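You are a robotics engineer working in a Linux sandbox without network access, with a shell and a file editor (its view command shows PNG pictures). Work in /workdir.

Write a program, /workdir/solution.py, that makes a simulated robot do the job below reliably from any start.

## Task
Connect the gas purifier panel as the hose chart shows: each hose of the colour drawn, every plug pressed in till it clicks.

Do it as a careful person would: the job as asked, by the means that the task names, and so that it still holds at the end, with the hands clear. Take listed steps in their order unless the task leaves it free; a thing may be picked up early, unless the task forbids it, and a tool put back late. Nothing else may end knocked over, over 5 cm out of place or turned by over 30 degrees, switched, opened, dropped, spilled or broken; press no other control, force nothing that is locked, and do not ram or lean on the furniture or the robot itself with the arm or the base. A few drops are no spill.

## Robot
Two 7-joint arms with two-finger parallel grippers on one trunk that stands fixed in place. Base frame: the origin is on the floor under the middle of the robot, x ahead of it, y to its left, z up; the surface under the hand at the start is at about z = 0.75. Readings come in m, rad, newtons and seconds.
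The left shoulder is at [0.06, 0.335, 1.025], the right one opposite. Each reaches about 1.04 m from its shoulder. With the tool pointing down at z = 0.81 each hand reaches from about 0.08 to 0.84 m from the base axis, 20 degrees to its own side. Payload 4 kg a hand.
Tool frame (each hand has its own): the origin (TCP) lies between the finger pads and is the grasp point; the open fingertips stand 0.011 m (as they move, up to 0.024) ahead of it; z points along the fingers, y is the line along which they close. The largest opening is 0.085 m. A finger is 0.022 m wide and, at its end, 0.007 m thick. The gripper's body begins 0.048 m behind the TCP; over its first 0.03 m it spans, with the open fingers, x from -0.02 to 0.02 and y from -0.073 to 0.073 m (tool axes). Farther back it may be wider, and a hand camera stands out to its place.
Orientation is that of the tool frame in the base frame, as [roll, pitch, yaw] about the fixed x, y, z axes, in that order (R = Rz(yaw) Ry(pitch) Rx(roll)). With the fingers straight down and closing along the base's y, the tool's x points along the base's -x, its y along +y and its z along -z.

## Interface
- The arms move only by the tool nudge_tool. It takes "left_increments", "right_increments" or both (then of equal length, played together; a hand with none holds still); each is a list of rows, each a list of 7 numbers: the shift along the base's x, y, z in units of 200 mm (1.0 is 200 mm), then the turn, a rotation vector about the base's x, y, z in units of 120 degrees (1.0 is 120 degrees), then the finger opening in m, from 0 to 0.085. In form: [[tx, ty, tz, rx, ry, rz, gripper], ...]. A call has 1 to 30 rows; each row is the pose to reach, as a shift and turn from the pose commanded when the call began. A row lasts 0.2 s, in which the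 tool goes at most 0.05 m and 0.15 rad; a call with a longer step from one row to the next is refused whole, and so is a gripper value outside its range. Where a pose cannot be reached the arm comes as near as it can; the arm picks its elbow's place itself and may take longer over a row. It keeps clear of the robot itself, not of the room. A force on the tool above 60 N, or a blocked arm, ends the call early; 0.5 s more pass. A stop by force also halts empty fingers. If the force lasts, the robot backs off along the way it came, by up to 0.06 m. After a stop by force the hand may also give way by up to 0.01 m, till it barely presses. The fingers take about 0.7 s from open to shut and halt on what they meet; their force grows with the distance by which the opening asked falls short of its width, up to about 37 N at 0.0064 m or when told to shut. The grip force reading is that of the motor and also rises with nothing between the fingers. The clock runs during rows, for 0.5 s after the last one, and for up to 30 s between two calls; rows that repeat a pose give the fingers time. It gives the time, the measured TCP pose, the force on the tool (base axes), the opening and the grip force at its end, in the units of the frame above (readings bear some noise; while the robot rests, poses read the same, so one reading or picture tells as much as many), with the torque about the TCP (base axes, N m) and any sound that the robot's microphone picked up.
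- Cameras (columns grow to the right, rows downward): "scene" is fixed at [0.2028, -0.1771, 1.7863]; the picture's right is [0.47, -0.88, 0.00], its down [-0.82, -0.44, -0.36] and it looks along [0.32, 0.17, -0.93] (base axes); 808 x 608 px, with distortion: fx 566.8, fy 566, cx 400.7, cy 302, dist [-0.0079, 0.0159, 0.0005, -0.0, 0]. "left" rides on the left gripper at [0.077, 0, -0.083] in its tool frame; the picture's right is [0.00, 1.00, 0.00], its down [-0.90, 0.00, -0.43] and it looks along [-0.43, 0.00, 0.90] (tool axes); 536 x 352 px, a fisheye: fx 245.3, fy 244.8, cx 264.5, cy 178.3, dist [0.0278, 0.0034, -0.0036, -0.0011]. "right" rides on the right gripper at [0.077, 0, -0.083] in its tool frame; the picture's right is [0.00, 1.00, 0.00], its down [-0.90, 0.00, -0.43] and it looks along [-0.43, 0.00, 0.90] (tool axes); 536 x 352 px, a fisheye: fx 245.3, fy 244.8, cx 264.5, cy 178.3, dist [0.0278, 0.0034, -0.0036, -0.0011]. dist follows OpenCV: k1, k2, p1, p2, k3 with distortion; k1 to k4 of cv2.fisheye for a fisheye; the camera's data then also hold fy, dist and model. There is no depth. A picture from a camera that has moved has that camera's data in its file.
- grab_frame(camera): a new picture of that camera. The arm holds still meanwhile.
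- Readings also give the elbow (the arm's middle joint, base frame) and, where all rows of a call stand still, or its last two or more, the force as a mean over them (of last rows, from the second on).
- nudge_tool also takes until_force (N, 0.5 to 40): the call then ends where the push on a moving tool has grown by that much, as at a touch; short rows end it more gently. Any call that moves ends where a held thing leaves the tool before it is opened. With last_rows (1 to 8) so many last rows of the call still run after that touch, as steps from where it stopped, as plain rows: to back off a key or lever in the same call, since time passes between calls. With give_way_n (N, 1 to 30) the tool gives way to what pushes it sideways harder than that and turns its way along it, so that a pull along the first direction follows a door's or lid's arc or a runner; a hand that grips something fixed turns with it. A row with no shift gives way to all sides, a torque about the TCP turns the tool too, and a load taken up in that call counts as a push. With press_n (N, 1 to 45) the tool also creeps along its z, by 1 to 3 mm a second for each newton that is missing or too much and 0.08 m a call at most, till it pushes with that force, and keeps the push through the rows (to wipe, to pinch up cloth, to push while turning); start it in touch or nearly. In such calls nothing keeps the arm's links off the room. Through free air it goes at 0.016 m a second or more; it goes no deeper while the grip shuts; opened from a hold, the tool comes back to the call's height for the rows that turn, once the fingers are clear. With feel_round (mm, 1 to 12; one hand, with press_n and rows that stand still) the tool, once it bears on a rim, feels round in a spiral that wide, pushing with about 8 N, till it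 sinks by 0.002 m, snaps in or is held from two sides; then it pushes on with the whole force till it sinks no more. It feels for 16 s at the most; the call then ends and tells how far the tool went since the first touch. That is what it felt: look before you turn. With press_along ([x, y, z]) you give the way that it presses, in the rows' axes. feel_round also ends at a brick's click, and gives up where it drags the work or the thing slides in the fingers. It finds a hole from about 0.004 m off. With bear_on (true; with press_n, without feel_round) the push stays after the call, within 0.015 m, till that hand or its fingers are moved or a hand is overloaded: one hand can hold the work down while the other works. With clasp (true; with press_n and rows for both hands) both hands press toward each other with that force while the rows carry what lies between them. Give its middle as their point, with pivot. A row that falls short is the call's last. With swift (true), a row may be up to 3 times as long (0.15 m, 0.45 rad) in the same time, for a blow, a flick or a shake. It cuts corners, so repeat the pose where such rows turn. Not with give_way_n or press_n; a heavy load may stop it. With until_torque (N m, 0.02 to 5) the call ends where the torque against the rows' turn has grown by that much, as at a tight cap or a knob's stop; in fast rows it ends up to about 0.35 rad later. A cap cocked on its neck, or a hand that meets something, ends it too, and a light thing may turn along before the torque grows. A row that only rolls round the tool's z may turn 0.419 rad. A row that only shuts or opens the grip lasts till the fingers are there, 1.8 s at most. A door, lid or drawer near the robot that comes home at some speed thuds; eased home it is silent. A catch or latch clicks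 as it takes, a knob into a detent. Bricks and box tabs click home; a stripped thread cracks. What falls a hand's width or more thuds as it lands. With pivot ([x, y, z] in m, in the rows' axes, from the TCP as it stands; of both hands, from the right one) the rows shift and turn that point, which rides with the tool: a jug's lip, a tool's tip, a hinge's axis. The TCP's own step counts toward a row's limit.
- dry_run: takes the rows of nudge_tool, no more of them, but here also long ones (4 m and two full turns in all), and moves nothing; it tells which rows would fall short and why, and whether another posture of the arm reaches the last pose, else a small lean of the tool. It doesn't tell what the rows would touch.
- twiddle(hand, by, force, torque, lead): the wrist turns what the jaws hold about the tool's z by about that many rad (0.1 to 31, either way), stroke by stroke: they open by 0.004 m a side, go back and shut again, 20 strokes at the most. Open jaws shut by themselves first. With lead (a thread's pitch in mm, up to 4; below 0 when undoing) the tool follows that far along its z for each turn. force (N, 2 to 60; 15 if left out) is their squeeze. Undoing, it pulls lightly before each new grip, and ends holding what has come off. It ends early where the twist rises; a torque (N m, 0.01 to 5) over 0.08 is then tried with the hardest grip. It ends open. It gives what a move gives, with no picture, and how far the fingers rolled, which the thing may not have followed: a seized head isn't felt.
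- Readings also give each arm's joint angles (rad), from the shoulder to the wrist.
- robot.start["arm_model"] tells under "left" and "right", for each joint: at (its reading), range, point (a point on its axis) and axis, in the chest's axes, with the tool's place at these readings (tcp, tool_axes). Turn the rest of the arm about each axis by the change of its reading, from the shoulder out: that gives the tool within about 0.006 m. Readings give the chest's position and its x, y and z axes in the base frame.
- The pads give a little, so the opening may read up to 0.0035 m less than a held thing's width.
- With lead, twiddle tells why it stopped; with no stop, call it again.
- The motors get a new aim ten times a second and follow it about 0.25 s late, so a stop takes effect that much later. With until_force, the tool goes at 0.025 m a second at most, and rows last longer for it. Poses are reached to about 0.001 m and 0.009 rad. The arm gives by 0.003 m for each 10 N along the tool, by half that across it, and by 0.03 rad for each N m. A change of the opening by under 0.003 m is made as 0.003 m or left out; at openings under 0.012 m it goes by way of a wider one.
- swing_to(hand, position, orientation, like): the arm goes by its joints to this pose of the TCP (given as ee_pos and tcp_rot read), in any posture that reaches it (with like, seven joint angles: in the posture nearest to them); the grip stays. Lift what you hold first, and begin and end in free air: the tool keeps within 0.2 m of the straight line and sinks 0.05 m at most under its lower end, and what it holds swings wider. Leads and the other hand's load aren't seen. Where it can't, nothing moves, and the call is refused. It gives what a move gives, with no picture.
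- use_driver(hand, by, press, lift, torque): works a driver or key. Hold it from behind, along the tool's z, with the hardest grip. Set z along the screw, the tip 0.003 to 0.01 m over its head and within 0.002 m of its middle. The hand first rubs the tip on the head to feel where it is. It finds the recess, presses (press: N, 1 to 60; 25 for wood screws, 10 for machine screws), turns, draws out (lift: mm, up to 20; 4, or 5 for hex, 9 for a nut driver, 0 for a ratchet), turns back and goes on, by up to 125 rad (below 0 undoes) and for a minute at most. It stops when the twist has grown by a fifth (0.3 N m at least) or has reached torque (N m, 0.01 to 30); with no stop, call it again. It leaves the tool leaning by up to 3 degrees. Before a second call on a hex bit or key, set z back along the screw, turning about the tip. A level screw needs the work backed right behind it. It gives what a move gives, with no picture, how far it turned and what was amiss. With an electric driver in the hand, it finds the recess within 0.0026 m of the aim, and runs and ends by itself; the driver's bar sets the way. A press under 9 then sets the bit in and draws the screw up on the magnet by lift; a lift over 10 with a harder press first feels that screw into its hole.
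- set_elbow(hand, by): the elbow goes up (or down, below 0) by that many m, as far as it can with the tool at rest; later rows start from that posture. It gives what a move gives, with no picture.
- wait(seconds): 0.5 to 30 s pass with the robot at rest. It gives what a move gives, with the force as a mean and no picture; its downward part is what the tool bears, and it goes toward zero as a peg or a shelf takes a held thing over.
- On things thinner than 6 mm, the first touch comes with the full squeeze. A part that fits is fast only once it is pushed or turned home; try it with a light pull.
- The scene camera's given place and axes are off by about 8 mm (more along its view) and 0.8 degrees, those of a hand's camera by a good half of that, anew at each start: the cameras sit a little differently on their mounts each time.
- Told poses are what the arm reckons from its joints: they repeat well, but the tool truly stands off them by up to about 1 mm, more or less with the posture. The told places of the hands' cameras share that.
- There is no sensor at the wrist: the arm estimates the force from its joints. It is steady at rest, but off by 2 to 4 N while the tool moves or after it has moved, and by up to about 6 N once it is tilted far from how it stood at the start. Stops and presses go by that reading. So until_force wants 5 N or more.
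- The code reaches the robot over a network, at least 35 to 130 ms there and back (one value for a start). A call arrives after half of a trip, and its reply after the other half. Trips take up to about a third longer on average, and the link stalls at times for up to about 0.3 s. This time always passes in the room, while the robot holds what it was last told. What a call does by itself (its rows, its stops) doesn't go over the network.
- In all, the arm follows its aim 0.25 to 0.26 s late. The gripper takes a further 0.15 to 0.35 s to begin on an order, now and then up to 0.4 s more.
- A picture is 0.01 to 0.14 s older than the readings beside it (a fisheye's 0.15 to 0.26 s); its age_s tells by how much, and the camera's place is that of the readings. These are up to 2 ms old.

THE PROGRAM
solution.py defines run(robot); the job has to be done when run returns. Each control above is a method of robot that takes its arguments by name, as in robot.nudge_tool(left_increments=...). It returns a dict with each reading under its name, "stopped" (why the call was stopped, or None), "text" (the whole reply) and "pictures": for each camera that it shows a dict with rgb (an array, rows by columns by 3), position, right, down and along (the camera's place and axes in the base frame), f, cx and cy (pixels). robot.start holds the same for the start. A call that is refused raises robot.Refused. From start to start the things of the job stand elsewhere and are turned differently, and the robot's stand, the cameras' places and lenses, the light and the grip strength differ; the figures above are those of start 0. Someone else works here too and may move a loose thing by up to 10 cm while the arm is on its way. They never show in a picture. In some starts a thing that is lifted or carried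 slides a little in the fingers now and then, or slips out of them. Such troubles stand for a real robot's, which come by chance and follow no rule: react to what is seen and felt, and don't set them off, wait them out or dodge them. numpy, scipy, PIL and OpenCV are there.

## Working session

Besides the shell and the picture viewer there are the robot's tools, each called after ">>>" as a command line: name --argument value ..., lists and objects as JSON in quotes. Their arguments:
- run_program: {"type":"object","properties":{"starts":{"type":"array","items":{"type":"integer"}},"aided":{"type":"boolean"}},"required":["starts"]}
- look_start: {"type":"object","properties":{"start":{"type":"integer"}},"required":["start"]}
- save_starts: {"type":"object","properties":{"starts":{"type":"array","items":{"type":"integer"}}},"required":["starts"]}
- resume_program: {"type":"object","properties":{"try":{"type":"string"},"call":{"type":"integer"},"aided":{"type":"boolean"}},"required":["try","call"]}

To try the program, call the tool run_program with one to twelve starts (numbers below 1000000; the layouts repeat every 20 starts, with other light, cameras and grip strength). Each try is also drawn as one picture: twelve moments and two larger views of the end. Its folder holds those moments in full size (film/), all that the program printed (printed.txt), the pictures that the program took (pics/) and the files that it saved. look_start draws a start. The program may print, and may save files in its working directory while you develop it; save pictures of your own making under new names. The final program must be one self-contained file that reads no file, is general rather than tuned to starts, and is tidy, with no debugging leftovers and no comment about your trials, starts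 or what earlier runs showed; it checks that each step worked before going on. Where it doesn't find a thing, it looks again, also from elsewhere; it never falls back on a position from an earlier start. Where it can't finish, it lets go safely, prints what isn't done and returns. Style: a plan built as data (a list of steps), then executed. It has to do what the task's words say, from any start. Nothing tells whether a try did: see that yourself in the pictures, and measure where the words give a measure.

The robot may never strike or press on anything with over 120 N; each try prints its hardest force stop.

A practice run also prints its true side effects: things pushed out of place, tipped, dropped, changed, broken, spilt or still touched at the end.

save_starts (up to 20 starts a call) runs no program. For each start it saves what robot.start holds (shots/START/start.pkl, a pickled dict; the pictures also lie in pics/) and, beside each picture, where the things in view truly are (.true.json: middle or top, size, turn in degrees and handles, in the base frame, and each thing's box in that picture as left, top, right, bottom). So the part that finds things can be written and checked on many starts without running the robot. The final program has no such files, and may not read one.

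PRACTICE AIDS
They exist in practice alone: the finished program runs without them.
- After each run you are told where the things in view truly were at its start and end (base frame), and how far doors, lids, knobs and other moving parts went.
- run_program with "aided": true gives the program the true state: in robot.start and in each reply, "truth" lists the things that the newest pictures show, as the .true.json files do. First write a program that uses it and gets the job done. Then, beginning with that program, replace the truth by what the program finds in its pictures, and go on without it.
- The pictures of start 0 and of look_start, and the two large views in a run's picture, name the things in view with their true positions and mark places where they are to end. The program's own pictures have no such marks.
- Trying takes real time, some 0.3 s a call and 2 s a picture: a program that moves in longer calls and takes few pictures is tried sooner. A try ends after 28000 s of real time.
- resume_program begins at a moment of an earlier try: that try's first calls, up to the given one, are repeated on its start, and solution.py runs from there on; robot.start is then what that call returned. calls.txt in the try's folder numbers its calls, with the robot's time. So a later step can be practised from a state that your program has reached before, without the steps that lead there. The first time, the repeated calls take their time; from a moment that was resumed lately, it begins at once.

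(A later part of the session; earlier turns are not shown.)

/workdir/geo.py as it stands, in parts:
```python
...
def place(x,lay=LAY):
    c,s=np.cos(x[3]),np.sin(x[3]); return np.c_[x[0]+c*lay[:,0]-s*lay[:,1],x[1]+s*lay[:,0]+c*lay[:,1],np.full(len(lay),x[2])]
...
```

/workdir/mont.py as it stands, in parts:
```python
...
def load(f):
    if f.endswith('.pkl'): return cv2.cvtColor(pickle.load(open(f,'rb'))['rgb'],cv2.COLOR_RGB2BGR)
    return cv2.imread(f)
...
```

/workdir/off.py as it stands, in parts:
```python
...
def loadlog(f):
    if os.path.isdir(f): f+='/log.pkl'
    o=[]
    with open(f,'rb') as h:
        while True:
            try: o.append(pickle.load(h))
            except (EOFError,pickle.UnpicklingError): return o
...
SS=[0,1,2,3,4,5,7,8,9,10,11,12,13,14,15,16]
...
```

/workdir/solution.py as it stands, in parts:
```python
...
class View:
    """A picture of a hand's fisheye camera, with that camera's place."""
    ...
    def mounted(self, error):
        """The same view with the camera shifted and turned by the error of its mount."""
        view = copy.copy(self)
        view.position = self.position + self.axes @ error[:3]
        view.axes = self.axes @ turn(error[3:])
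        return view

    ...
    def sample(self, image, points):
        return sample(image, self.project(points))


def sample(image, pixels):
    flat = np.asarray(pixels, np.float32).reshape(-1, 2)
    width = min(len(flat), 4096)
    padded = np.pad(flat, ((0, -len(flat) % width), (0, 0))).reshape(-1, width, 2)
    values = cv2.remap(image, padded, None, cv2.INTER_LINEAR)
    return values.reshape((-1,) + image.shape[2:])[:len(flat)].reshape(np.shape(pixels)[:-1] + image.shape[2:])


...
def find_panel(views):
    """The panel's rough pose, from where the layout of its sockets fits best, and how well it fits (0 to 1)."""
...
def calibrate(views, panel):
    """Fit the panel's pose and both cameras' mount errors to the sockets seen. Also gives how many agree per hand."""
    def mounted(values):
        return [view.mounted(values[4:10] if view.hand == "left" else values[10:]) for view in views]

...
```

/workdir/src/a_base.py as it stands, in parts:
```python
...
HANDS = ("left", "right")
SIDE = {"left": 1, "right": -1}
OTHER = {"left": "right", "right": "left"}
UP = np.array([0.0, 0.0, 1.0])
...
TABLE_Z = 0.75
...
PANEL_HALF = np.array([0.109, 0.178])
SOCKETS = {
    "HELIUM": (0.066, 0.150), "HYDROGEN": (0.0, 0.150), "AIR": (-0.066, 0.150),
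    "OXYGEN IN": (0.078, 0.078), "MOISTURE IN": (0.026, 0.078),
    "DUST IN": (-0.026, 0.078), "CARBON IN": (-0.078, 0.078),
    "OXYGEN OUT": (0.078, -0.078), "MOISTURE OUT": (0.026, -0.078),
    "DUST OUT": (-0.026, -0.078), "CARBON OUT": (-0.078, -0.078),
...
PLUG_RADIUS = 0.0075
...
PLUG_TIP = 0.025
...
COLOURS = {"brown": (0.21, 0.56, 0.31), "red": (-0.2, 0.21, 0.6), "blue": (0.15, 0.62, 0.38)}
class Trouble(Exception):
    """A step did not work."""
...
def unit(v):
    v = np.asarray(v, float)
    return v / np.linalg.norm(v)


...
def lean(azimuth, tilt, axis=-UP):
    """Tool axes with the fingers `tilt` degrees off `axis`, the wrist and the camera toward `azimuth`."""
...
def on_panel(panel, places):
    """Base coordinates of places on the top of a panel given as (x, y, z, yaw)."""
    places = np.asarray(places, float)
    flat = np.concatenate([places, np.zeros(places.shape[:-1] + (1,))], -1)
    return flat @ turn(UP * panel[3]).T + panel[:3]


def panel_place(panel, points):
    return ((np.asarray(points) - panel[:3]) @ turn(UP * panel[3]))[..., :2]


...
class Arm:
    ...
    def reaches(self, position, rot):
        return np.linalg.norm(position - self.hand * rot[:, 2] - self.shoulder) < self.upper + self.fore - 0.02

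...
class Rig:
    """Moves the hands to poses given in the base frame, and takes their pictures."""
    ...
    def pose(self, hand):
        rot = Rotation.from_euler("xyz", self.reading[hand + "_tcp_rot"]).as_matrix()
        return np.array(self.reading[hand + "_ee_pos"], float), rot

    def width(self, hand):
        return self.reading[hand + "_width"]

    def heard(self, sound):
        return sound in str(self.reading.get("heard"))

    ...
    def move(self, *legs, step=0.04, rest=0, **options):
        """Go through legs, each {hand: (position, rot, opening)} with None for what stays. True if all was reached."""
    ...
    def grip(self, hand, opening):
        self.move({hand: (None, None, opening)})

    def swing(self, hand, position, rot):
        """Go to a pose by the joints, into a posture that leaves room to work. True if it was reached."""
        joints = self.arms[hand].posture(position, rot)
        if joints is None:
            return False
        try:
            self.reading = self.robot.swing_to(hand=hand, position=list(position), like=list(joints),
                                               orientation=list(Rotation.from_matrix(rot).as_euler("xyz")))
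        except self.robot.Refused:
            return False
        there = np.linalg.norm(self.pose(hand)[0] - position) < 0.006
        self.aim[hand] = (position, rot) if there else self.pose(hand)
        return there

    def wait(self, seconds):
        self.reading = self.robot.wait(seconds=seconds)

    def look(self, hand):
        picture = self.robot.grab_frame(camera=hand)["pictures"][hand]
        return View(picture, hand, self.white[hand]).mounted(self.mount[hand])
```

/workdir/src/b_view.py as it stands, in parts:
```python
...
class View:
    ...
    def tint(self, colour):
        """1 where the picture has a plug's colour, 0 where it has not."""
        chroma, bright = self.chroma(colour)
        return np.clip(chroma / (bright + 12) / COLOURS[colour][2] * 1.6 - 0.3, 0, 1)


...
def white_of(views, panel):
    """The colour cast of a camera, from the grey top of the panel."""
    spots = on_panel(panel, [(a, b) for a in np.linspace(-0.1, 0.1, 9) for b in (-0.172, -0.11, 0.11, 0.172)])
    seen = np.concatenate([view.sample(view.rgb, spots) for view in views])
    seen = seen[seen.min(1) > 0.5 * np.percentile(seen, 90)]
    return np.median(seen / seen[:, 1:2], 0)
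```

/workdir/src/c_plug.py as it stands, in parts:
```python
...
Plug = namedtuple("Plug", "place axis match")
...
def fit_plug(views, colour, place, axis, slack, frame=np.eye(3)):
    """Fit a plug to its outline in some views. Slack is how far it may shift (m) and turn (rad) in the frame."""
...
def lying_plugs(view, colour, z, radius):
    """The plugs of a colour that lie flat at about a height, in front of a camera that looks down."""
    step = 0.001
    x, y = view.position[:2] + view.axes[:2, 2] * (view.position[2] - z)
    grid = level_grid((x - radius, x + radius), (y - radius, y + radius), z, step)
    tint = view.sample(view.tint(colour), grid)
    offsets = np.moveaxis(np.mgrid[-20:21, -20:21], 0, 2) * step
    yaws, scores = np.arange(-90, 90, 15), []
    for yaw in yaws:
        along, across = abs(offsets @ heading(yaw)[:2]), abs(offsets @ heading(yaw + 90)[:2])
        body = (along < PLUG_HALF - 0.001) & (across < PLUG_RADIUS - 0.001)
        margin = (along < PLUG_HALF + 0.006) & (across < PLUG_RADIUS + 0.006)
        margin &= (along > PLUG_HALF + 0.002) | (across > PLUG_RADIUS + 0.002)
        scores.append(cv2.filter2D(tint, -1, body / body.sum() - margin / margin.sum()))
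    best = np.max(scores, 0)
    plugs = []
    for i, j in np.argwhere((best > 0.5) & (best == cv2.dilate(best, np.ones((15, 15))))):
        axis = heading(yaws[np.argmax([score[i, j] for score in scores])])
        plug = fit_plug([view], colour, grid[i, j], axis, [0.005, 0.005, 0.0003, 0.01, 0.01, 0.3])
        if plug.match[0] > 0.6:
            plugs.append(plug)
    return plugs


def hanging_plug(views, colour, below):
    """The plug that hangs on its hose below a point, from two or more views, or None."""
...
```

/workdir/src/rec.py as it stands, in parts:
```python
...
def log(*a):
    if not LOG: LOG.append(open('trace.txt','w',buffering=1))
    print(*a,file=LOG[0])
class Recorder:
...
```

View /workdir/v/m.png

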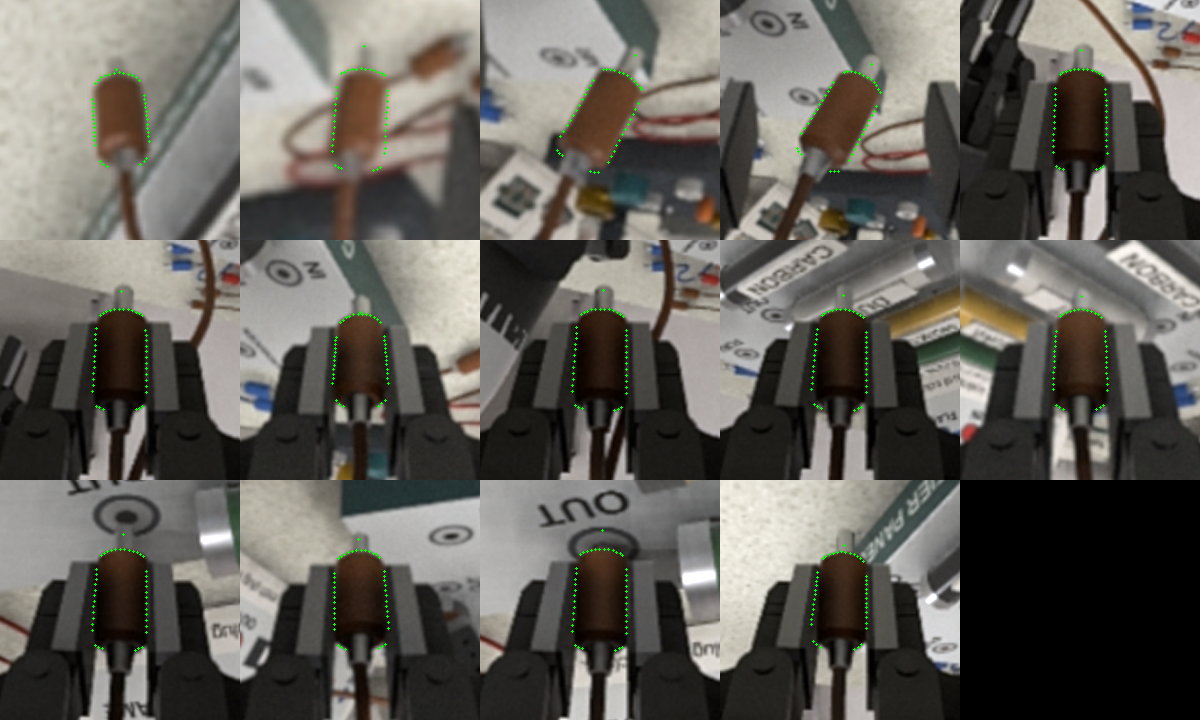

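```bash
cd /workdir; python3 - <<'E'
s=open('src/c_plug.py').read()
s=s.replace('''        if plug.match[0] > 0.6:
            plugs.append(plug)
    return plugs
''','''        red, _, blue = view.sample(view.rgb, plug.place[None])[0]
        if plug.match[0] > 0.6 and (colour != "brown" or blue > 0.3 * red):
            plugs.append(plug)
    return plugs


def crowding(view, plug):
    """How much of the room that the fingers need on both sides of a lying plug is taken (0 to about 1)."""
    side = np.cross(UP, plug.axis)
    along, across = np.meshgrid(np.arange(-0.016, 0.017, 0.002), np.arange(0.011, 0.046, 0.001))
    room = np.array([plug.place + along[..., None] * plug.axis + sign * across[..., None] * side for sign in (1, -1)])
    grey = view.sample(view.grey, room)
    coloured = np.max([view.sample(view.tint(colour), room) for colour in COLOURS], 0)
    dark = grey < 0.45 * np.percentile(grey, 80)
    return np.mean(6 * coloured * (across < 0.027) + 3 * dark * (coloured < 0.1))
''')
open('src/c_plug.py','w').write(s)
E
cat > src/d_job.py <<'E'

# ---------------------------------------------------------------- the job

class Job:
    GRIP_AT = np.array([-0.004, 0.0, 0.0145])   # where a caught plug's middle lies in the tool frame
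    GRIP_TILT = 30                              # degrees between the fingers and a caught plug
    PRESS = 26                                  # N

    def __init__(self, robot):
        self.rig = Rig(robot)
        self.panel = self.station = None
        self.lying = {colour: [] for colour in COLOURS}
        self.held = dict.fromkeys(HANDS)
        self.seated = {}

    def socket(self, name):
        return on_panel(self.panel, SOCKETS[name])

    # ---- looking round

    def survey(self):
        """Find the panel, calibrate the cameras on its sockets and find the hoses."""
        rig = self.rig
        views = [View(rig.reading["pictures"][hand], hand) for hand in HANDS]
        panel, _ = find_panel(views)
        for hand in HANDS:
            if not rig.swing(hand, np.array([0.44, SIDE[hand] * 0.27, 1.03]), lean(180, 0)):
                raise Trouble(f"the {hand} arm does not get into its working posture")
        x, y = panel[:2]
        views = []
        for ahead, aside, height, azimuth, tilt in ((0.45, 0.22, 0.99, 180, 0), (0.68, 0.24, 0.96, 180, 0),
                                                    (x, 0.12, 0.93, 105, 30), (x + 0.01, 0.12, 0.90, 175, 28)):
            rig.move({hand: (np.array([ahead, y + side * aside, height]), lean(side * azimuth, tilt), 0.085)
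                      for hand, side in SIDE.items()}, rest=2)
            views += [rig.look(hand) for hand in HANDS]
        self.panel, rig.mount, agree = calibrate(views, panel)
        if min(agree.values()) < 10:
            raise Trouble("a camera sees too few of the sockets")
        views = [view.mounted(rig.mount[view.hand]) for view in views]
        for hand in HANDS:
            rig.white[hand] = white_of([view for view in views if view.hand == hand], self.panel)
        for view in views[:4]:
            view.rgb = view.rgb / rig.white[view.hand]
        for colour in COLOURS:
            self.lying[colour] = self.choices(views[:4], colour, 0.24)
        self.station = np.array([max(0.37, self.panel[0] - 0.19), 0.5 * self.panel[1], 0.90])

    def choices(self, views, colour, radius):
        """The loose plugs of a colour in some views, the one to take first in front."""
        found = []
        for view in views:
            for plug in lying_plugs(view, colour, TABLE_Z + PLUG_RADIUS, radius):
                ahead, aside = panel_place(self.panel, plug.place)
                gap = np.linalg.norm(np.maximum(abs(np.array([ahead, aside])) - PANEL_HALF, 0))
                if gap < 0.005 or (plug.place[0] > 0.775 and abs(aside) < 0.235):
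                    continue
                by_chart = max(0.0, 0.29 - abs(aside)) if ahead > 0.09 else 0.0
                cost = crowding(view, plug) + 15 * max(0.0, 0.055 - gap) + 2 * by_chart - plug.place[0]
                found.append((np.linalg.norm(plug.place - view.position), cost, plug))
        chosen = []
        for _, cost, plug in sorted(found, key=lambda item: item[0]):
            if all(np.linalg.norm(plug.place - other.place) > 0.012 for _, other in chosen):
                chosen.append((cost, plug))
        return [plug for _, plug in sorted(chosen, key=lambda item: item[0])]

    # ---- moving about

    def rest_pose(self, hand):
        return np.array([0.44, self.panel[1] + SIDE[hand] * 0.22, 1.02]), lean(SIDE[hand] * 150, 20), 0.05

    def holds(self, hand):
        return 0.010 < self.rig.width(hand) < 0.0185

    # ---- one hose

    def pick_pose(self, hand, plug, above):
        azimuth = np.degrees(np.arctan2(plug.axis[1], plug.axis[0]))
        azimuth += 180 * (plug.axis[0] > 0)
        for tilt in range(0, 31, 3):
            rot = lean(azimuth, tilt)
            position = plug.place - 0.018 * rot[:, 2]
            position[2] = plug.place[2] - 0.005 + 0.023 * -rot[2, 2] + 0.011 * -rot[2, 0]
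            if self.rig.arms[hand].reaches(position + 0.08 * UP, rot):
                break
        return position + above * UP, rot

    def fetch(self, colour):
        """Take a hose of the colour off the table by one plug."""
        rig = self.rig
        if not self.lying[colour]:
            raise Trouble(f"no loose {colour} hose is in sight")
        plug = self.lying[colour][0]
        hand = "left" if plug.place[1] > 0.5 * self.panel[1] else "right"
        rig.move({hand: (*self.pick_pose(hand, plug, 0.2), 0.05), OTHER[hand]: self.rest_pose(OTHER[hand])},
                 {hand: (*self.pick_pose(hand, plug, 0.09), 0.05)}, rest=2)
        view = rig.look(hand)
        near = [other for other in self.choices([view], colour, 0.12) if np.linalg.norm(other.place - plug.place) < 0.07]
        self.lying[colour] = [other for other in self.lying[colour] if np.linalg.norm(other.place - plug.place) > 0.055]
        if not near:
            raise Trouble(f"the {colour} plug is no longer where it was")
        plug = near[0]
        note("lying", plug)
        rig.move({hand: (*self.pick_pose(hand, plug, 0.05), 0.03)})
        rig.move({hand: (*self.pick_pose(hand, plug, 0), 0.03)}, step=0.02, rest=1)
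        rig.grip(hand, 0)
        if not self.holds(hand):
            rig.move({hand: (*self.pick_pose(hand, plug, 0), 0.03)}, {hand: (*self.pick_pose(hand, plug, 0.2), 0.03)})
            raise Trouble(f"the fingers missed the {colour} plug")
        self.held[hand] = ACROSS
        side = SIDE[hand]
        top = np.array([min(plug.place[0] + 0.02, 0.72), plug.place[1], 1.10])
        front = np.array([self.station[0] + 0.03, plug.place[1], 1.14])
        rig.move({hand: (*self.pick_pose(hand, plug, 0.12), None)}, {hand: (top, lean(side * 165, 28), None)},
                 {hand: (front, lean(side * 130, 25), None)}, step=0.035)

    def hang_pose(self, hand):
        aside, above = (0.07, 0.245) if self.held[hand] is ACROSS else (0.045, 0.21)
        return self.station + [-0.02, SIDE[hand] * aside, above], lean(SIDE[hand] * 115, 28), None

    def watch_pose(self, hand):
        return self.station + [0.08, SIDE[hand] * 0.08, 0.06], lean(SIDE[hand] * 95, 30), 0.05

    def catch_pose(self, hand, plug, back):
        rot = lean(SIDE[hand] * 115, self.GRIP_TILT, plug.axis)
        return plug.place - rot @ self.GRIP_AT + back * (rot @ [0.866, 0, -0.5]), rot

    def catch(self, colour, hand):
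        """Take the plug that hangs from the other hand, so that its pin points out of the fingers."""
        rig, holder = self.rig, OTHER[hand]
        watch = self.watch_pose(hand)
        rig.move({holder: self.hang_pose(holder), hand: (watch[0] + [-0.03, SIDE[hand] * 0.08, 0], *watch[1:])},
                 {hand: watch})
        rig.wait(2)
        views = [rig.look(holder), rig.look(hand)]
        plug = hanging_plug(views, colour, rig.pose(holder)[0])
        if plug is None:
            raise Trouble(f"no {colour} plug is to be seen hanging")
        note("hanging", plug)
        rig.move({hand: (*self.catch_pose(hand, plug, 0.10), None)}, {hand: (*self.catch_pose(hand, plug, 0.04), None)},
                 rest=2)
        views.append(rig.look(hand))
        plug = fit_plug(views, colour, plug.place, plug.axis, [0.005] * 3 + [0.2] * 3)
        note("hanging2", plug)
        rig.move({hand: (*self.catch_pose(hand, plug, 0), None)}, step=0.02, rest=1)
        position, rot = rig.pose(hand)
        rig.grip(hand, 0)
        if not self.holds(hand):
            rig.grip(hand, 0.05)
            rig.move({hand: (*self.catch_pose(hand, plug, 0.10), None)})
            raise Trouble(f"the fingers missed the hanging {colour} plug")
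        self.held[hand] = Plug(rot.T @ (plug.place - position) * [1, 0, 1], unit(rot.T @ plug.axis * [1, 0, 1]), None)
        note("held", self.held[hand], hand)

    def let_hang(self, hand):
        """Let go of a plug, so that it hangs from the other hand."""
        rig, side = self.rig, SIDE[hand]
        low = self.station + [0, side * 0.09, 0.06]
        rig.move({OTHER[hand]: self.hang_pose(OTHER[hand]), hand: (low, lean(side * 115, 30), None)})
        rig.grip(hand, 0.05)
        self.held[hand] = None
        rig.move({hand: (low + [-0.02, side * 0.07, 0.02], None, None)})

    def plug_pose(self, hand, socket, azimuth, above):
        """The pose that sets the held plug upright, its tip so far above a socket."""
        plug = self.held[hand]
        rot = lean(azimuth, np.degrees(np.arctan2(plug.axis[0], plug.axis[2])))
        return self.socket(socket) + above * UP - rot @ (plug.place + PLUG_TIP * plug.axis), rot

    def plug_in(self, colour, hand, socket):
        """Press the held plug into a socket till it clicks, and let go of it."""
        rig, side, other = self.rig, SIDE[hand], OTHER[hand]
        azimuth = side * (160 if self.held[other] is not None else 105 if SOCKETS[socket][0] == 0 else 140)
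        legs = [{hand: (*self.plug_pose(hand, socket, azimuth, above), None)} for above in (0.11, 0.014)]
        if self.held[other] is not None:
            for leg, above in zip(legs, (0.17, 0.09)):
                leg[other] = (self.socket(socket) + [0, -side * 0.16, above], lean(-side * 110, 35), None)
        else:
            legs[0][hand] = (*self.plug_pose(hand, socket, azimuth, 0.06), None)
        rig.move(*legs, step=0.03, rest=2)
        view = rig.look(hand)
        note("hover", self.held[hand], hand, view, socket)
        rig.move({hand: (*self.plug_pose(hand, socket, azimuth, 0.002), None)})
        rig.press(hand, self.PRESS, feel_round=7)
        depth = self.plug_pose(hand, socket, azimuth, 0)[0][2] - rig.pose(hand)[0][2]
        note("pressed", depth, rig.reading.get("heard"))
        if not rig.heard("snap") and not (depth > 0.004 and self.rock(hand, socket)):
            rig.move({hand: (*self.plug_pose(hand, socket, azimuth, 0.02), None)})
            raise Trouble(f"the plug did not click into {socket}")
        self.seated[socket] = colour
        self.let_go(hand)

    def rock(self, hand, socket):
        """Rock a plug that sticks halfway, while pressing it. True if it clicked."""
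        for degrees in (-5, -5, 10, 5, 5):
            position, rot = self.rig.pose(hand)
            self.rig.press(hand, self.PRESS, rot[:, 1] * np.radians(degrees), pivot=list(self.socket(socket) - position))
            if self.rig.heard("snap"):
                return True
        return False

    def let_go(self, hand):
        rig = self.rig
        position, rot = rig.pose(hand)
        out = unit(rot[:, 0] * [1, 1, 0])
        rig.grip(hand, 0.025)
        self.held[hand] = None
        rig.move({hand: (position + 0.025 * out + 0.012 * UP, None, None)},
                 {hand: (position + 0.06 * out + 0.07 * UP, None, None)}, step=0.02)
        rig.move({hand: (position + [-0.08, SIDE[hand] * 0.10, 0.16], None, None)})

    def connect(self, colour, *ends):
        """Join two sockets by a hose, always doing next what the hands' and the hose's state call for."""
        ends = dict(zip(HANDS, sorted(ends, key=lambda name: -SOCKETS[name][1])))
        first = min(HANDS, key=lambda hand: abs(SOCKETS[ends[hand]][1]))
        troubles = 0
        while not all(socket in self.seated for socket in ends.values()):
            checkpoint(self)
            for hand in HANDS:
                if self.held[hand] is not None and not self.holds(hand):
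                    self.held[hand] = None
            holding = [hand for hand in HANDS if self.held[hand] is not None]
            across = [hand for hand in holding if self.held[hand] is ACROSS]
            try:
                if not holding:
                    self.fetch(colour)
                elif ends[first] in self.seated:
                    self.plug_in(colour, holding[0], ends[OTHER[first]])
                elif len(holding) == 1:
                    self.catch(colour, OTHER[holding[0]])
                elif across:
                    self.let_hang(across[0])
                else:
                    self.plug_in(colour, first, ends[first])
            except Trouble as trouble:
                print(trouble)
                troubles += 1
                if troubles > 2:
                    raise

    def park(self):
        self.rig.move({hand: self.rest_pose(hand) for hand in HANDS}, rest=2)
        for hand in HANDS:
            self.rig.look(hand)


ACROSS = "across the fingers"

CHART = [
    ("brown", "OXYGEN OUT", "CARRIER"),
    ("brown", "OXYGEN IN", "MOISTURE OUT"),
    ("brown", "HELIUM", "MOISTURE IN"),
    ("blue", "AIR", "DUST IN"),
    ("blue", "DUST OUT", "FLAME"),
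    ("red", "CARBON OUT", "FUEL"),
    ("red", "HYDROGEN", "CARBON IN"),
]
PLAN = [(Job.survey,)] + [(Job.connect, *hose) for hose in CHART] + [(Job.park,)]


def run(robot):
    job = Job(robot)
    for step, *arguments in PLAN:
        step(job, *arguments)
E
python3 - <<'E'
s=open('/workdir/src/a_base.py').read()
s=s.replace('''    def swing(self, hand, position, rot):''','''    def press(self, hand, force, spin=np.zeros(3), **options):
        """Press straight down with shut fingers, turning the hand by `spin` meanwhile."""
        rows = [[0, 0, 0, *(spin * share / np.radians(120)), 0] for share in (0.25, 0.5, 0.75, 1, 1)]
        self.reading = self.robot.nudge_tool(**{hand + "_increments": rows}, press_n=force, press_along=[0, 0, -1],
                                             **options)
        self.aim[hand] = self.pose(hand)

    def swing(self, hand, position, rot):''')
open('/workdir/src/a_base.py','w').write(s)
E
cat > src/dev.py <<'E'
REC=[]; STEP=[0]
def _true(place):
    T=[t for t in (REC[0].truth or []) if 'plug' in t['name']]
    if not T: return None
    t=min(T,key=lambda t:np.linalg.norm(t['centre']-place))
    return t if np.linalg.norm(t['centre']-place)<0.03 else None
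def note(tag,*a):
    r3=lambda v,k=3:np.round(v,k).tolist()
    if a and isinstance(a[0],Plug):
        pl=a[0]; extra=''
        if len(a)>1:
            p,R=REC[1].rig.pose(a[1]); extra=f'inhand {r3(pl.place*1000,1)} {np.degrees(np.arctan2(pl.axis[0],pl.axis[2])):.1f}'; pl=Plug(p+R@pl.place,R@pl.axis,pl.match)
        t=_true(pl.place); e=''
        if t:
            y,ti=np.radians([t['yaw'],t['tilt']]); h=np.array([-np.sin(y),np.cos(y),0])
            c=[s*h*np.sin(ti)-UP*np.cos(ti) for s in(1,-1)]; ang=min(np.degrees(np.arccos(min(1,abs(x@pl.axis)))) for x in c)
            e=f"ERR {r3((pl.place+0.002*pl.axis-t['centre'])*1000,1)} ang {ang:.1f} truetilt {t['tilt']}"
        log('  ##',tag,r3(pl.place),f'tilt {np.degrees(np.arccos(-pl.axis[2])):.1f}',None if pl.match is None else r3(pl.match,2),extra,e)
    else: log('  ##',tag,*a)
def checkpoint(job):
    n=REC[0].n+REC[0].base; rig=job.rig; rb=rig.robot; rig.robot=None
    pickle.dump((STEP[0],{k:(v if k!='rig' else {a:(b if a!='arms' else {h:x.__dict__ for h,x in b.items()}) for a,b in v.__dict__.items() if a!='reading'}) for k,v in _plain(job.__dict__).items()}),open(f'state_{n}.pkl','wb')); rig.robot=rb
    log('== checkpoint',n,'step',STEP[0],{h:(v if v is None or v is ACROSS else 'along') for h,v in job.held.items()},len(job.seated),[np.round(rig.reading[h+'_joint angles'],1).tolist() for h in HANDS])
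def _plain(x):
    if isinstance(x,Plug): return ('PLUG',*x)
    if isinstance(x,dict): return {k:_plain(v) for k,v in x.items()}
    if isinstance(x,list): return [_plain(v) for v in x]
    return x
def _rich(x):
    if isinstance(x,tuple) and len(x) and isinstance(x[0],str) and x[0]=='PLUG': return Plug(*x[1:])
    if isinstance(x,str) and x==ACROSS: return ACROSS
    if isinstance(x,dict): return {k:_rich(v) for k,v in x.items()}
    if isinstance(x,list): return [_rich(v) for v in x]
    return x
_print=print
def print(*a): _print(*a); log('  !!',*a)
def run(robot):
    rec=Recorder(robot); rec.base=0; first=0
    if RESUME:
        first,d=pickle.load(open(f'/workdir/runs/{RESUME[0]}/state_{RESUME[1]}.pkl','rb')); rec.base=RESUME[1]
        rec.start=dict(robot.start,arm_model=pickle.load(open('/workdir/shots/0/start.pkl','rb'))['arm_model'])
        job=Job(rec); r=d.pop('rig'); arms=r.pop('arms'); r.pop('robot'); job.rig.__dict__.update(r); job.__dict__.update(_rich(d))
        for h in HANDS: job.rig.arms[h].__dict__.update(arms[h])
    else: job=Job(rec)
    REC[:]=[rec,job]
    if EXPERIMENT: return EXPERIMENT(job)
    for i,(step,*arguments) in enumerate(PLAN):
        if i<first or (STOP and STOP<=i<len(PLAN)-1): continue
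        STEP[0]=i; log('==== step',i,step.__name__,arguments)
        step(job,*arguments)
    _print('real',round(time.time()-rec.t0))
E
cat > mk.sh <<'E'
#!/bin/bash
# usage: mk.sh 'RESUME=("019_start6",55); STOP=3'
cd /workdir; (cat src/[a-d]_*.py src/rec.py src/dev.py; echo 'RESUME=STOP=EXPERIMENT=None'; echo "$1") > solution.py; python3 -m py_compile solution.py
E
chmod +x mk.sh; ./mk.sh 'STOP=4'; cat > t.py <<'E'
from off import *
for s in SS:
    vs,panel=survey(s); j=Job.__new__(Job); j.panel=panel
    print(s,panel[:2].round(2),{c:[p.place[:2].round(2).tolist() for p in j.choices(vs[:4],c,0.24)] for c in COLOURS})
E
python3 t.py
```

```text
0 [0.59 0.03] {'brown': [[0.76, -0.31], [0.75, -0.28], [0.53, 0.28], [0.42, -0.21], [0.42, -0.17], [0.54, 0.24]], 'red': [[0.76, -0.21], [0.76, -0.17], [0.63, 0.35], [0.62, 0.31]], 'blue': [[0.75, 0.24], [0.74, 0.28], [0.49, -0.23], [0.5, -0.19]]}
1 [0.59 0.03] {'brown': [[0.74, -0.31], [0.59, -0.32], [0.59, -0.28], [0.73, -0.27], [0.39, 0.15], [0.37, 0.11]], 'red': [[0.65, -0.23], [0.41, 0.34], [0.39, 0.3], [0.65, -0.27]], 'blue': [[0.66, 0.32], [0.66, 0.28], [0.38, -0.11], [0.36, -0.08]]}
2 [0.51 0.02] {'brown': [[0.72, -0.29], [0.73, -0.25], [0.37, -0.21], [0.36, -0.25], [0.34, 0.17], [0.35, 0.21]], 'red': [[0.67, -0.24], [0.67, -0.21], [0.41, 0.27], [0.39, 0.3]], 'blue': [[0.77, 0.31], [0.76, 0.27], [0.45, -0.3], [0.45, -0.23]]}
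3 [ 0.62 -0.07] {'brown': [[0.71, -0.42], [0.71, -0.38], [0.49, -0.39], [0.47, -0.35], [0.45, 0.05], [0.47, 0.08]], 'red': [[0.74, -0.33], [0.56, 0.24], [0.54, 0.21], [0.73, -0.29]], 'blue': [[0.71, 0.2], [0.71, 0.16], [0.63, -0.33], [0.65, -0.3]]}
4 [0.52 0.01] {'brown': [[0.69, -0.32], [0.69, -0.28], [0.57, -0.31], [0.57, -0.27], [0.43, 0.28], [0.42, 0.24]], 'red': [[0.66, -0.2], [0.39, 0.32], [0.39, 0.36], [0.77, 0.11], [0.67, -0.17], [0.77, -0.0]], 'blue': [[0.73, 0.34], [0.73, 0.3], [0.44, -0.25], [0.44, -0.21]]}
5 [0.57 0.03] {'brown': [[0.71, -0.27], [0.71, -0.31], [0.57, -0.25], [0.56, -0.29], [0.39, 0.16], [0.38, 0.12]], 'red': [[0.69, -0.23], [0.58, 0.31], [0.6, 0.35], [0.69, -0.19]], 'blue': [[0.69, 0.31], [0.39, -0.11], [0.37, -0.14], [0.69, 0.27]]}
7 [ 0.51 -0.03] {'brown': [[0.75, -0.32], [0.73, -0.35], [0.58, 0.23], [0.56, -0.35], [0.58, -0.32], [0.57, 0.19]], 'red': [[0.45, 0.26], [0.45, 0.3], [0.67, -0.17], [0.67, -0.13]], 'blue': [[0.72, 0.28], [0.72, 0.24], [0.47, -0.29], [0.46, -0.33]]}
8 [0.6  0.03] {'brown': [[0.75, -0.32], [0.75, -0.28], [0.55, 0.27], [0.42, -0.19], [0.4, -0.16], [0.55, 0.23]], 'red': [[0.77, -0.24], [0.77, -0.2], [0.45, 0.33], [0.45, 0.29]], 'blue': [[0.72, 0.34], [0.7, 0.31], [0.51, -0.22], [0.51, -0.18]]}
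9 [0.62 0.12] {'brown': [[0.72, -0.18], [0.71, -0.22], [0.48, 0.34], [0.43, -0.07], [0.41, -0.1], [0.46, 0.31]], 'red': [[0.72, -0.13], [0.51, 0.4], [0.5, 0.44], [0.73, -0.09]], 'blue': [[0.75, 0.4], [0.75, 0.36], [0.6, -0.13], [0.61, -0.09]]}
10 [0.54 0.02] {'brown': [[0.69, -0.28], [0.69, -0.32], [0.58, 0.29], [0.4, -0.26], [0.39, -0.22], [0.58, 0.25]], 'red': [[0.66, -0.24], [0.66, -0.2], [0.39, 0.36], [0.38, 0.32]], 'blue': [[0.69, 0.33], [0.69, 0.29], [0.48, -0.21], [0.47, -0.25]]}
11 [ 0.61 -0.08] {'brown': [[0.79, -0.4], [0.8, -0.36], [0.46, -0.35], [0.46, -0.39], [0.42, 0.09], [0.4, 0.13]], 'red': [[0.71, -0.37], [0.7, -0.33], [0.48, 0.24], [0.47, 0.28]], 'blue': [[0.8, 0.22], [0.8, 0.18], [0.44, -0.21], [0.44, -0.25]]}
12 [0.57 0.02] {'brown': [[0.76, -0.29], [0.76, -0.25], [0.43, 0.24], [0.38, -0.28], [0.37, -0.24], [0.41, 0.21]], 'red': [[0.66, -0.24], [0.57, 0.31], [0.58, 0.35], [0.67, -0.2]], 'blue': [[0.7, 0.33], [0.69, 0.29], [0.36, -0.19], [0.35, -0.15]]}
13 [ 0.61 -0.02] {'brown': [[0.79, -0.31], [0.46, 0.22], [0.44, 0.19], [0.43, -0.26], [0.8, -0.35], [0.42, -0.22]], 'red': [[0.72, -0.29], [0.52, 0.26], [0.71, -0.25], [0.54, 0.3]], 'blue': [[0.69, 0.26], [0.69, 0.3], [0.55, -0.29], [0.55, -0.33]]}
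14 [0.54 0.02] {'brown': [[0.74, -0.28], [0.74, -0.32], [0.52, 0.27], [0.51, -0.28], [0.54, 0.23], [0.51, -0.32]], 'red': [[0.71, -0.17], [0.71, -0.13], [0.38, 0.3], [0.36, 0.34]], 'blue': [[0.73, 0.32], [0.71, 0.29], [0.38, -0.06], [0.39, -0.09]]}
15 [0.53 0.02] {'brown': [[0.7, -0.31], [0.69, -0.27], [0.55, 0.28], [0.38, -0.2], [0.37, -0.24], [0.56, 0.24]], 'red': [[0.39, 0.33], [0.66, -0.24], [0.37, 0.3], [0.66, -0.19]], 'blue': [[0.56, -0.23], [0.66, 0.3], [0.65, 0.26], [0.55, -0.19]]}
16 [ 0.51 -0.03] {'brown': [[0.72, -0.33], [0.72, -0.37], [0.44, 0.23], [0.4, -0.3], [0.38, -0.26], [0.43, 0.19]], 'red': [[0.59, 0.27], [0.71, -0.18], [0.7, -0.14], [0.59, 0.31]], 'blue': [[0.72, 0.3], [0.7, 0.26], [0.48, -0.27], [0.47, -0.31]]}
```

```bash
cd /workdir; ./mk.sh ''
```

```text
(no output)
```

>>> run_program --starts '[0,3,6,2]' --aided true

```text
start 0: the program crashed; ended at 0 s after 0 calls; force stops 0; side effects: none; picture: runs/018_start0/film.png
truly, at the start (base frame, m): brown gas hose middle [0.609, 0.26, 0.753]; brown hose plug middle [0.526, 0.28, 0.757], turned -90.0 degrees; brown hose plug middle [0.526, 0.24, 0.757], turned -90.0 degrees; brown gas hose middle [0.501, -0.184, 0.753]; brown hose plug middle [0.416, -0.17, 0.757], turned -86.0 degrees; brown hose plug middle [0.419, -0.21, 0.757], turned -87.0 degrees; brown gas hose middle [0.839, -0.278, 0.753]; brown hose plug middle [0.754, -0.275, 0.757], turned -78.0 degrees; brown hose plug middle [0.762, -0.314, 0.757], turned -79.0 degrees; red gas hose middle [0.7, 0.315, 0.753]; red hose plug middle [0.623, 0.347, 0.757], turned -102.0 degrees; red hose plug middle [0.614, 0.308, 0.757], turned -103.0 degrees; red gas hose middle [0.844, -0.198, 0.753]; red hose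 plug middle [0.762, -0.167, 0.757], turned -89.0 degrees; red hose plug middle [0.763, -0.207, 0.757], turned -89.0 degrees; blue gas hose middle [0.818, 0.298, 0.753]
truly, at the end (base frame, m): brown gas hose middle [0.609, 0.26, 0.753]; brown hose plug middle [0.526, 0.28, 0.757], turned -90.0 degrees; brown hose plug middle [0.526, 0.24, 0.757], turned -90.0 degrees; brown gas hose middle [0.501, -0.184, 0.753]; brown hose plug middle [0.416, -0.17, 0.757], turned -86.0 degrees; brown hose plug middle [0.419, -0.21, 0.757], turned -87.0 degrees; brown gas hose middle [0.839, -0.278, 0.753]; brown hose plug middle [0.754, -0.275, 0.757], turned -78.0 degrees; brown hose plug middle [0.762, -0.314, 0.757], turned -79.0 degrees; red gas hose middle [0.7, 0.315, 0.753]; red hose plug middle [0.623, 0.347, 0.757], turned -102.0 degrees; red hose plug middle [0.614, 0.308, 0.757], turned -103.0 degrees; red gas hose middle [0.844, -0.198, 0.753]; red hose plug middle [0.762, -0.167, 0.757], turned -89.0 degrees; red hose plug middle [0.763, -0.207, 0.757], turned -89.0 degrees; blue gas hose middle [0.818, 0.298, 0.753]
Traceback (most recent call last):
  File "solution.py", line 842, in run
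    STEP[0]=i; log('==== step',i,step.__name__,arguments)
               ~~~^^^^^^^^^^^^^^^^^^^^^^^^^^^^^^^^^^^^^^^
  File "solution.py", line 775, in log
    print(*a,file=LOG[0])
    ~~~~~^^^^^^^^^^^^^^^^
TypeError: print() got an unexpected keyword argument 'file'

start 3: the program crashed; ended at 0 s after 0 calls; force stops 0; side effects: none; picture: runs/018_start3/film.png
truly, at the start (base frame, m): brown gas hose middle [0.526, 0.02, 0.753]; brown hose plug middle [0.466, 0.081, 0.758], turned -122.0 degrees; brown hose plug middle [0.445, 0.047, 0.757], turned -122.0 degrees; brown gas hose middle [0.543, -0.323, 0.753]; brown hose plug middle [0.464, -0.356, 0.757], turned -54.0 degrees; brown hose plug middle [0.488, -0.389, 0.757], turned -54.0 degrees; brown gas hose middle [0.791, -0.39, 0.753]; brown hose plug middle [0.707, -0.376, 0.758], turned -86.0 degrees; brown hose plug middle [0.709, -0.416, 0.757], turned -87.0 degrees; red gas hose middle [0.627, 0.192, 0.753]; red hose plug middle [0.558, 0.244, 0.757], turned -113.0 degrees; red hose plug middle [0.543, 0.207, 0.757], turned -114.0 degrees; red gas hose middle [0.815, -0.301, 0.753]; red hose plug middle [0.73, -0.291, 0.757], turned -81.0 degrees; red hose plug middle [0.736, -0.331, 0.757], turned -82.0 degrees; blue gas hose middle [0.789, 0.175, 0.753]
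truly, at the end (base frame, m): brown gas hose middle [0.526, 0.02, 0.753]; brown hose plug middle [0.466, 0.081, 0.758], turned -122.0 degrees; brown hose plug middle [0.445, 0.047, 0.757], turned -122.0 degrees; brown gas hose middle [0.543, -0.323, 0.753]; brown hose plug middle [0.464, -0.356, 0.757], turned -54.0 degrees; brown hose plug middle [0.488, -0.389, 0.757], turned -54.0 degrees; brown gas hose middle [0.791, -0.39, 0.753]; brown hose plug middle [0.707, -0.376, 0.758], turned -86.0 degrees; brown hose plug middle [0.709, -0.416, 0.757], turned -87.0 degrees; red gas hose middle [0.627, 0.192, 0.753]; red hose plug middle [0.558, 0.244, 0.757], turned -113.0 degrees; red hose plug middle [0.543, 0.207, 0.757], turned -114.0 degrees; red gas hose middle [0.815, -0.301, 0.753]; red hose plug middle [0.73, -0.291, 0.757], turned -81.0 degrees; red hose plug middle [0.736, -0.331, 0.757], turned -82.0 degrees; blue gas hose middle [0.789, 0.175, 0.753]
Traceback (most recent call last):
  File "solution.py", line 842, in run
    STEP[0]=i; log('==== step',i,step.__name__,arguments)
               ~~~^^^^^^^^^^^^^^^^^^^^^^^^^^^^^^^^^^^^^^^
  File "solution.py", line 775, in log
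    print(*a,file=LOG[0])
    ~~~~~^^^^^^^^^^^^^^^^
TypeError: print() got an unexpected keyword argument 'file'

start 6: the program crashed; ended at 0 s after 0 calls; force stops 0; side effects: none; picture: runs/018_start6/film.png
truly, at the start (base frame, m): brown gas hose middle [0.471, 0.266, 0.753]; brown hose plug middle [0.39, 0.238, 0.757], turned -59.0 degrees; brown hose plug middle [0.412, 0.204, 0.757], turned -58.0 degrees; brown gas hose middle [0.487, -0.267, 0.753]; brown hose plug middle [0.402, -0.263, 0.757], turned -79.0 degrees; brown hose plug middle [0.409, -0.303, 0.757], turned -79.0 degrees; brown gas hose middle [0.769, -0.331, 0.753]; brown hose plug middle [0.684, -0.322, 0.757], turned -82.0 degrees; brown hose plug middle [0.689, -0.362, 0.757], turned -83.0 degrees; red gas hose middle [0.477, 0.311, 0.755]; red hose plug middle [0.39, 0.323, 0.757], turned -85.0 degrees; red hose plug middle [0.4, 0.278, 0.758], turned -81.0 degrees; red gas hose middle [0.772, -0.254, 0.753]; red hose plug middle [0.688, -0.237, 0.757], turned -88.0 degrees; red hose plug middle [0.69, -0.277, 0.757], turned -88.0 degrees; blue gas hose middle [0.733, 0.247, 0.753]
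truly, at the end (base frame, m): brown gas hose middle [0.471, 0.266, 0.753]; brown hose plug middle [0.39, 0.238, 0.757], turned -59.0 degrees; brown hose plug middle [0.412, 0.204, 0.757], turned -58.0 degrees; brown gas hose middle [0.487, -0.267, 0.753]; brown hose plug middle [0.402, -0.263, 0.757], turned -79.0 degrees; brown hose plug middle [0.409, -0.303, 0.757], turned -79.0 degrees; brown gas hose middle [0.769, -0.331, 0.753]; brown hose plug middle [0.684, -0.322, 0.757], turned -82.0 degrees; brown hose plug middle [0.689, -0.362, 0.757], turned -83.0 degrees; red gas hose middle [0.477, 0.311, 0.755]; red hose plug middle [0.39, 0.323, 0.757], turned -85.0 degrees; red hose plug middle [0.4, 0.278, 0.758], turned -81.0 degrees; red gas hose middle [0.772, -0.254, 0.753]; red hose plug middle [0.688, -0.237, 0.757], turned -88.0 degrees; red hose plug middle [0.69, -0.277, 0.757], turned -88.0 degrees; blue gas hose middle [0.733, 0.247, 0.753]
Traceback (most recent call last):
  File "solution.py", line 842, in run
    STEP[0]=i; log('==== step',i,step.__name__,arguments)
               ~~~^^^^^^^^^^^^^^^^^^^^^^^^^^^^^^^^^^^^^^^
  File "solution.py", line 775, in log
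    print(*a,file=LOG[0])
    ~~~~~^^^^^^^^^^^^^^^^
TypeError: print() got an unexpected keyword argument 'file'

start 2: the program crashed; ended at 0 s after 0 calls; force stops 0; side effects: none; picture: runs/018_start2/film.png
truly, at the start (base frame, m): brown gas hose middle [0.423, 0.17, 0.753]; brown hose plug middle [0.347, 0.208, 0.758], turned -102.0 degrees; brown hose plug middle [0.338, 0.169, 0.758], turned -104.0 degrees; brown gas hose middle [0.443, -0.239, 0.753]; brown hose plug middle [0.363, -0.208, 0.757], turned -98.0 degrees; brown hose plug middle [0.358, -0.248, 0.757], turned -98.0 degrees; brown gas hose middle [0.807, -0.288, 0.753]; brown hose plug middle [0.729, -0.254, 0.757], turned -100.0 degrees; brown hose plug middle [0.722, -0.293, 0.757], turned -101.0 degrees; red gas hose middle [0.471, 0.329, 0.753]; red hose plug middle [0.391, 0.3, 0.757], turned -56.0 degrees; red hose plug middle [0.413, 0.266, 0.757], turned -56.0 degrees; red gas hose middle [0.75, -0.225, 0.753]; red hose plug middle [0.67, -0.204, 0.757], turned -98.0 degrees; red hose plug middle [0.664, -0.244, 0.757], turned -99.0 degrees; blue gas hose middle [0.827, 0.273, 0.787]
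truly, at the end (base frame, m): brown gas hose middle [0.423, 0.17, 0.753]; brown hose plug middle [0.347, 0.208, 0.758], turned -102.0 degrees; brown hose plug middle [0.338, 0.169, 0.758], turned -104.0 degrees; brown gas hose middle [0.443, -0.239, 0.753]; brown hose plug middle [0.363, -0.208, 0.757], turned -98.0 degrees; brown hose plug middle [0.358, -0.248, 0.757], turned -98.0 degrees; brown gas hose middle [0.807, -0.288, 0.753]; brown hose plug middle [0.729, -0.254, 0.757], turned -100.0 degrees; brown hose plug middle [0.722, -0.293, 0.757], turned -101.0 degrees; red gas hose middle [0.471, 0.329, 0.753]; red hose plug middle [0.391, 0.3, 0.757], turned -56.0 degrees; red hose plug middle [0.413, 0.266, 0.757], turned -56.0 degrees; red gas hose middle [0.75, -0.225, 0.753]; red hose plug middle [0.67, -0.204, 0.757], turned -98.0 degrees; red hose plug middle [0.664, -0.244, 0.757], turned -99.0 degrees; blue gas hose middle [0.827, 0.273, 0.787]
Traceback (most recent call last):
  File "solution.py", line 842, in run
    STEP[0]=i; log('==== step',i,step.__name__,arguments)
               ~~~^^^^^^^^^^^^^^^^^^^^^^^^^^^^^^^^^^^^^^^
  File "solution.py", line 775, in log
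    print(*a,file=LOG[0])
    ~~~~~^^^^^^^^^^^^^^^^
TypeError: print() got an unexpected keyword argument 'file'
```

```bash
cd /workdir; sed -i "s/    print(\*a,file=LOG\[0\])/    LOG[0].write(' '.join(map(str,a))+'\\\\n')/" src/rec.py; grep -n "LOG" src/rec.py; cat > smoke.py <<'E'
"""replays a recorded run's pictures against an ideal robot: catches typos only"""
import sys,os,runpy,pickle,numpy as np
from scipy.spatial.transform import Rotation as Rot
sys.path.insert(0,'/workdir'); from off import loadlog
lg=loadlog('/workdir/runs/'+sys.argv[1]); os.makedirs('/tmp/smoke',exist_ok=True); os.chdir('/tmp/smoke')
class R:
    class Refused(Exception): pass
    def __init__(s):
        s.start=lg[0][2]; s.st={k:v for k,v in s.start.items() if k not in('pictures','arm_model')}; s.pics={h:[r for n,k,r in lg if n=='grab_frame' and k['camera']==h] for h in('left','right','scene')}
    def nudge_tool(s,**k):
        s.st=dict(s.st,text='',heard='snap' if 'press_n' in k else None)
        for h in('left','right'):
            if h+'_increments' in k:
                rows=np.array([[0]*7]+k[h+'_increments'],float); assert len(rows)<=31
                assert np.linalg.norm(np.diff(rows[:,:3],axis=0),axis=1).max()*0.2<=0.05 and np.linalg.norm(np.diff(rows[:,3:6],axis=0),axis=1).max()*2.094<=0.151
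                r=rows[-1]; s.st[h+'_ee_pos']=list(s.st[h+'_ee_pos']+r[:3]*0.2); s.st[h+'_width']=max(r[6],0.015)
                s.st[h+'_tcp_rot']=list((Rot.from_rotvec(r[3:6]*np.radians(120))*Rot.from_euler('xyz',s.st[h+'_tcp_rot'])).as_euler('xyz'))
        return s.st
    def swing_to(s,hand,position,orientation,like): s.st=dict(s.st,**{hand+'_ee_pos':position,hand+'_tcp_rot':orientation}); return s.st
    def wait(s,seconds): return s.st
    def grab_frame(s,camera): p=s.pics[camera]; return p.pop(0) if len(p)>1 else p[0]
runpy.run_path('/workdir/solution.py')['run'](R())
E
./mk.sh ''; python3 smoke.py 017_start0 2>&1 | tail -8; tail -5 /tmp/smoke/trace.txt
```

```text
4:LOG=[]
6:    if not LOG: LOG.append(open('trace.txt','w',buffering=1))
7:    LOG[0].write(' '.join(map(str,a))+'\n')
    step(job,*arguments)
    ~~~~^^^^^^^^^^^^^^^^
  File "/workdir/solution.py", line 730, in connect
    self.fetch(colour)
    ~~~~~~~~~~^^^^^^^^
  File "/workdir/solution.py", line 605, in fetch
    raise Trouble(f"the {colour} plug is no longer where it was")
<run_path>.Trouble: the brown plug is no longer where it was
  !! the brown plug is no longer where it was
== checkpoint 18 step 1 {'left': None, 'right': None} 0 [[-0.1, 0.3, -0.8, 1.5, 0.2, 1.4, 2.5], [-0.6, 0.7, -1.3, 1.6, 0.7, 1.4, 2.3]]
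      [19 nudge_tool t=0.0 real=2(+0.0) l:[0.44, 0.25, 1.02] w=0.05 F=[0.0, 0.0, 0.0] r:[0.421, -0.21, 0.865] w=0.05 F=[0.0, 0.0, 0.0] [''] ]
      [20 grab_frame t= real=2(+0.0) right ]
  !! the brown plug is no longer where it was
```

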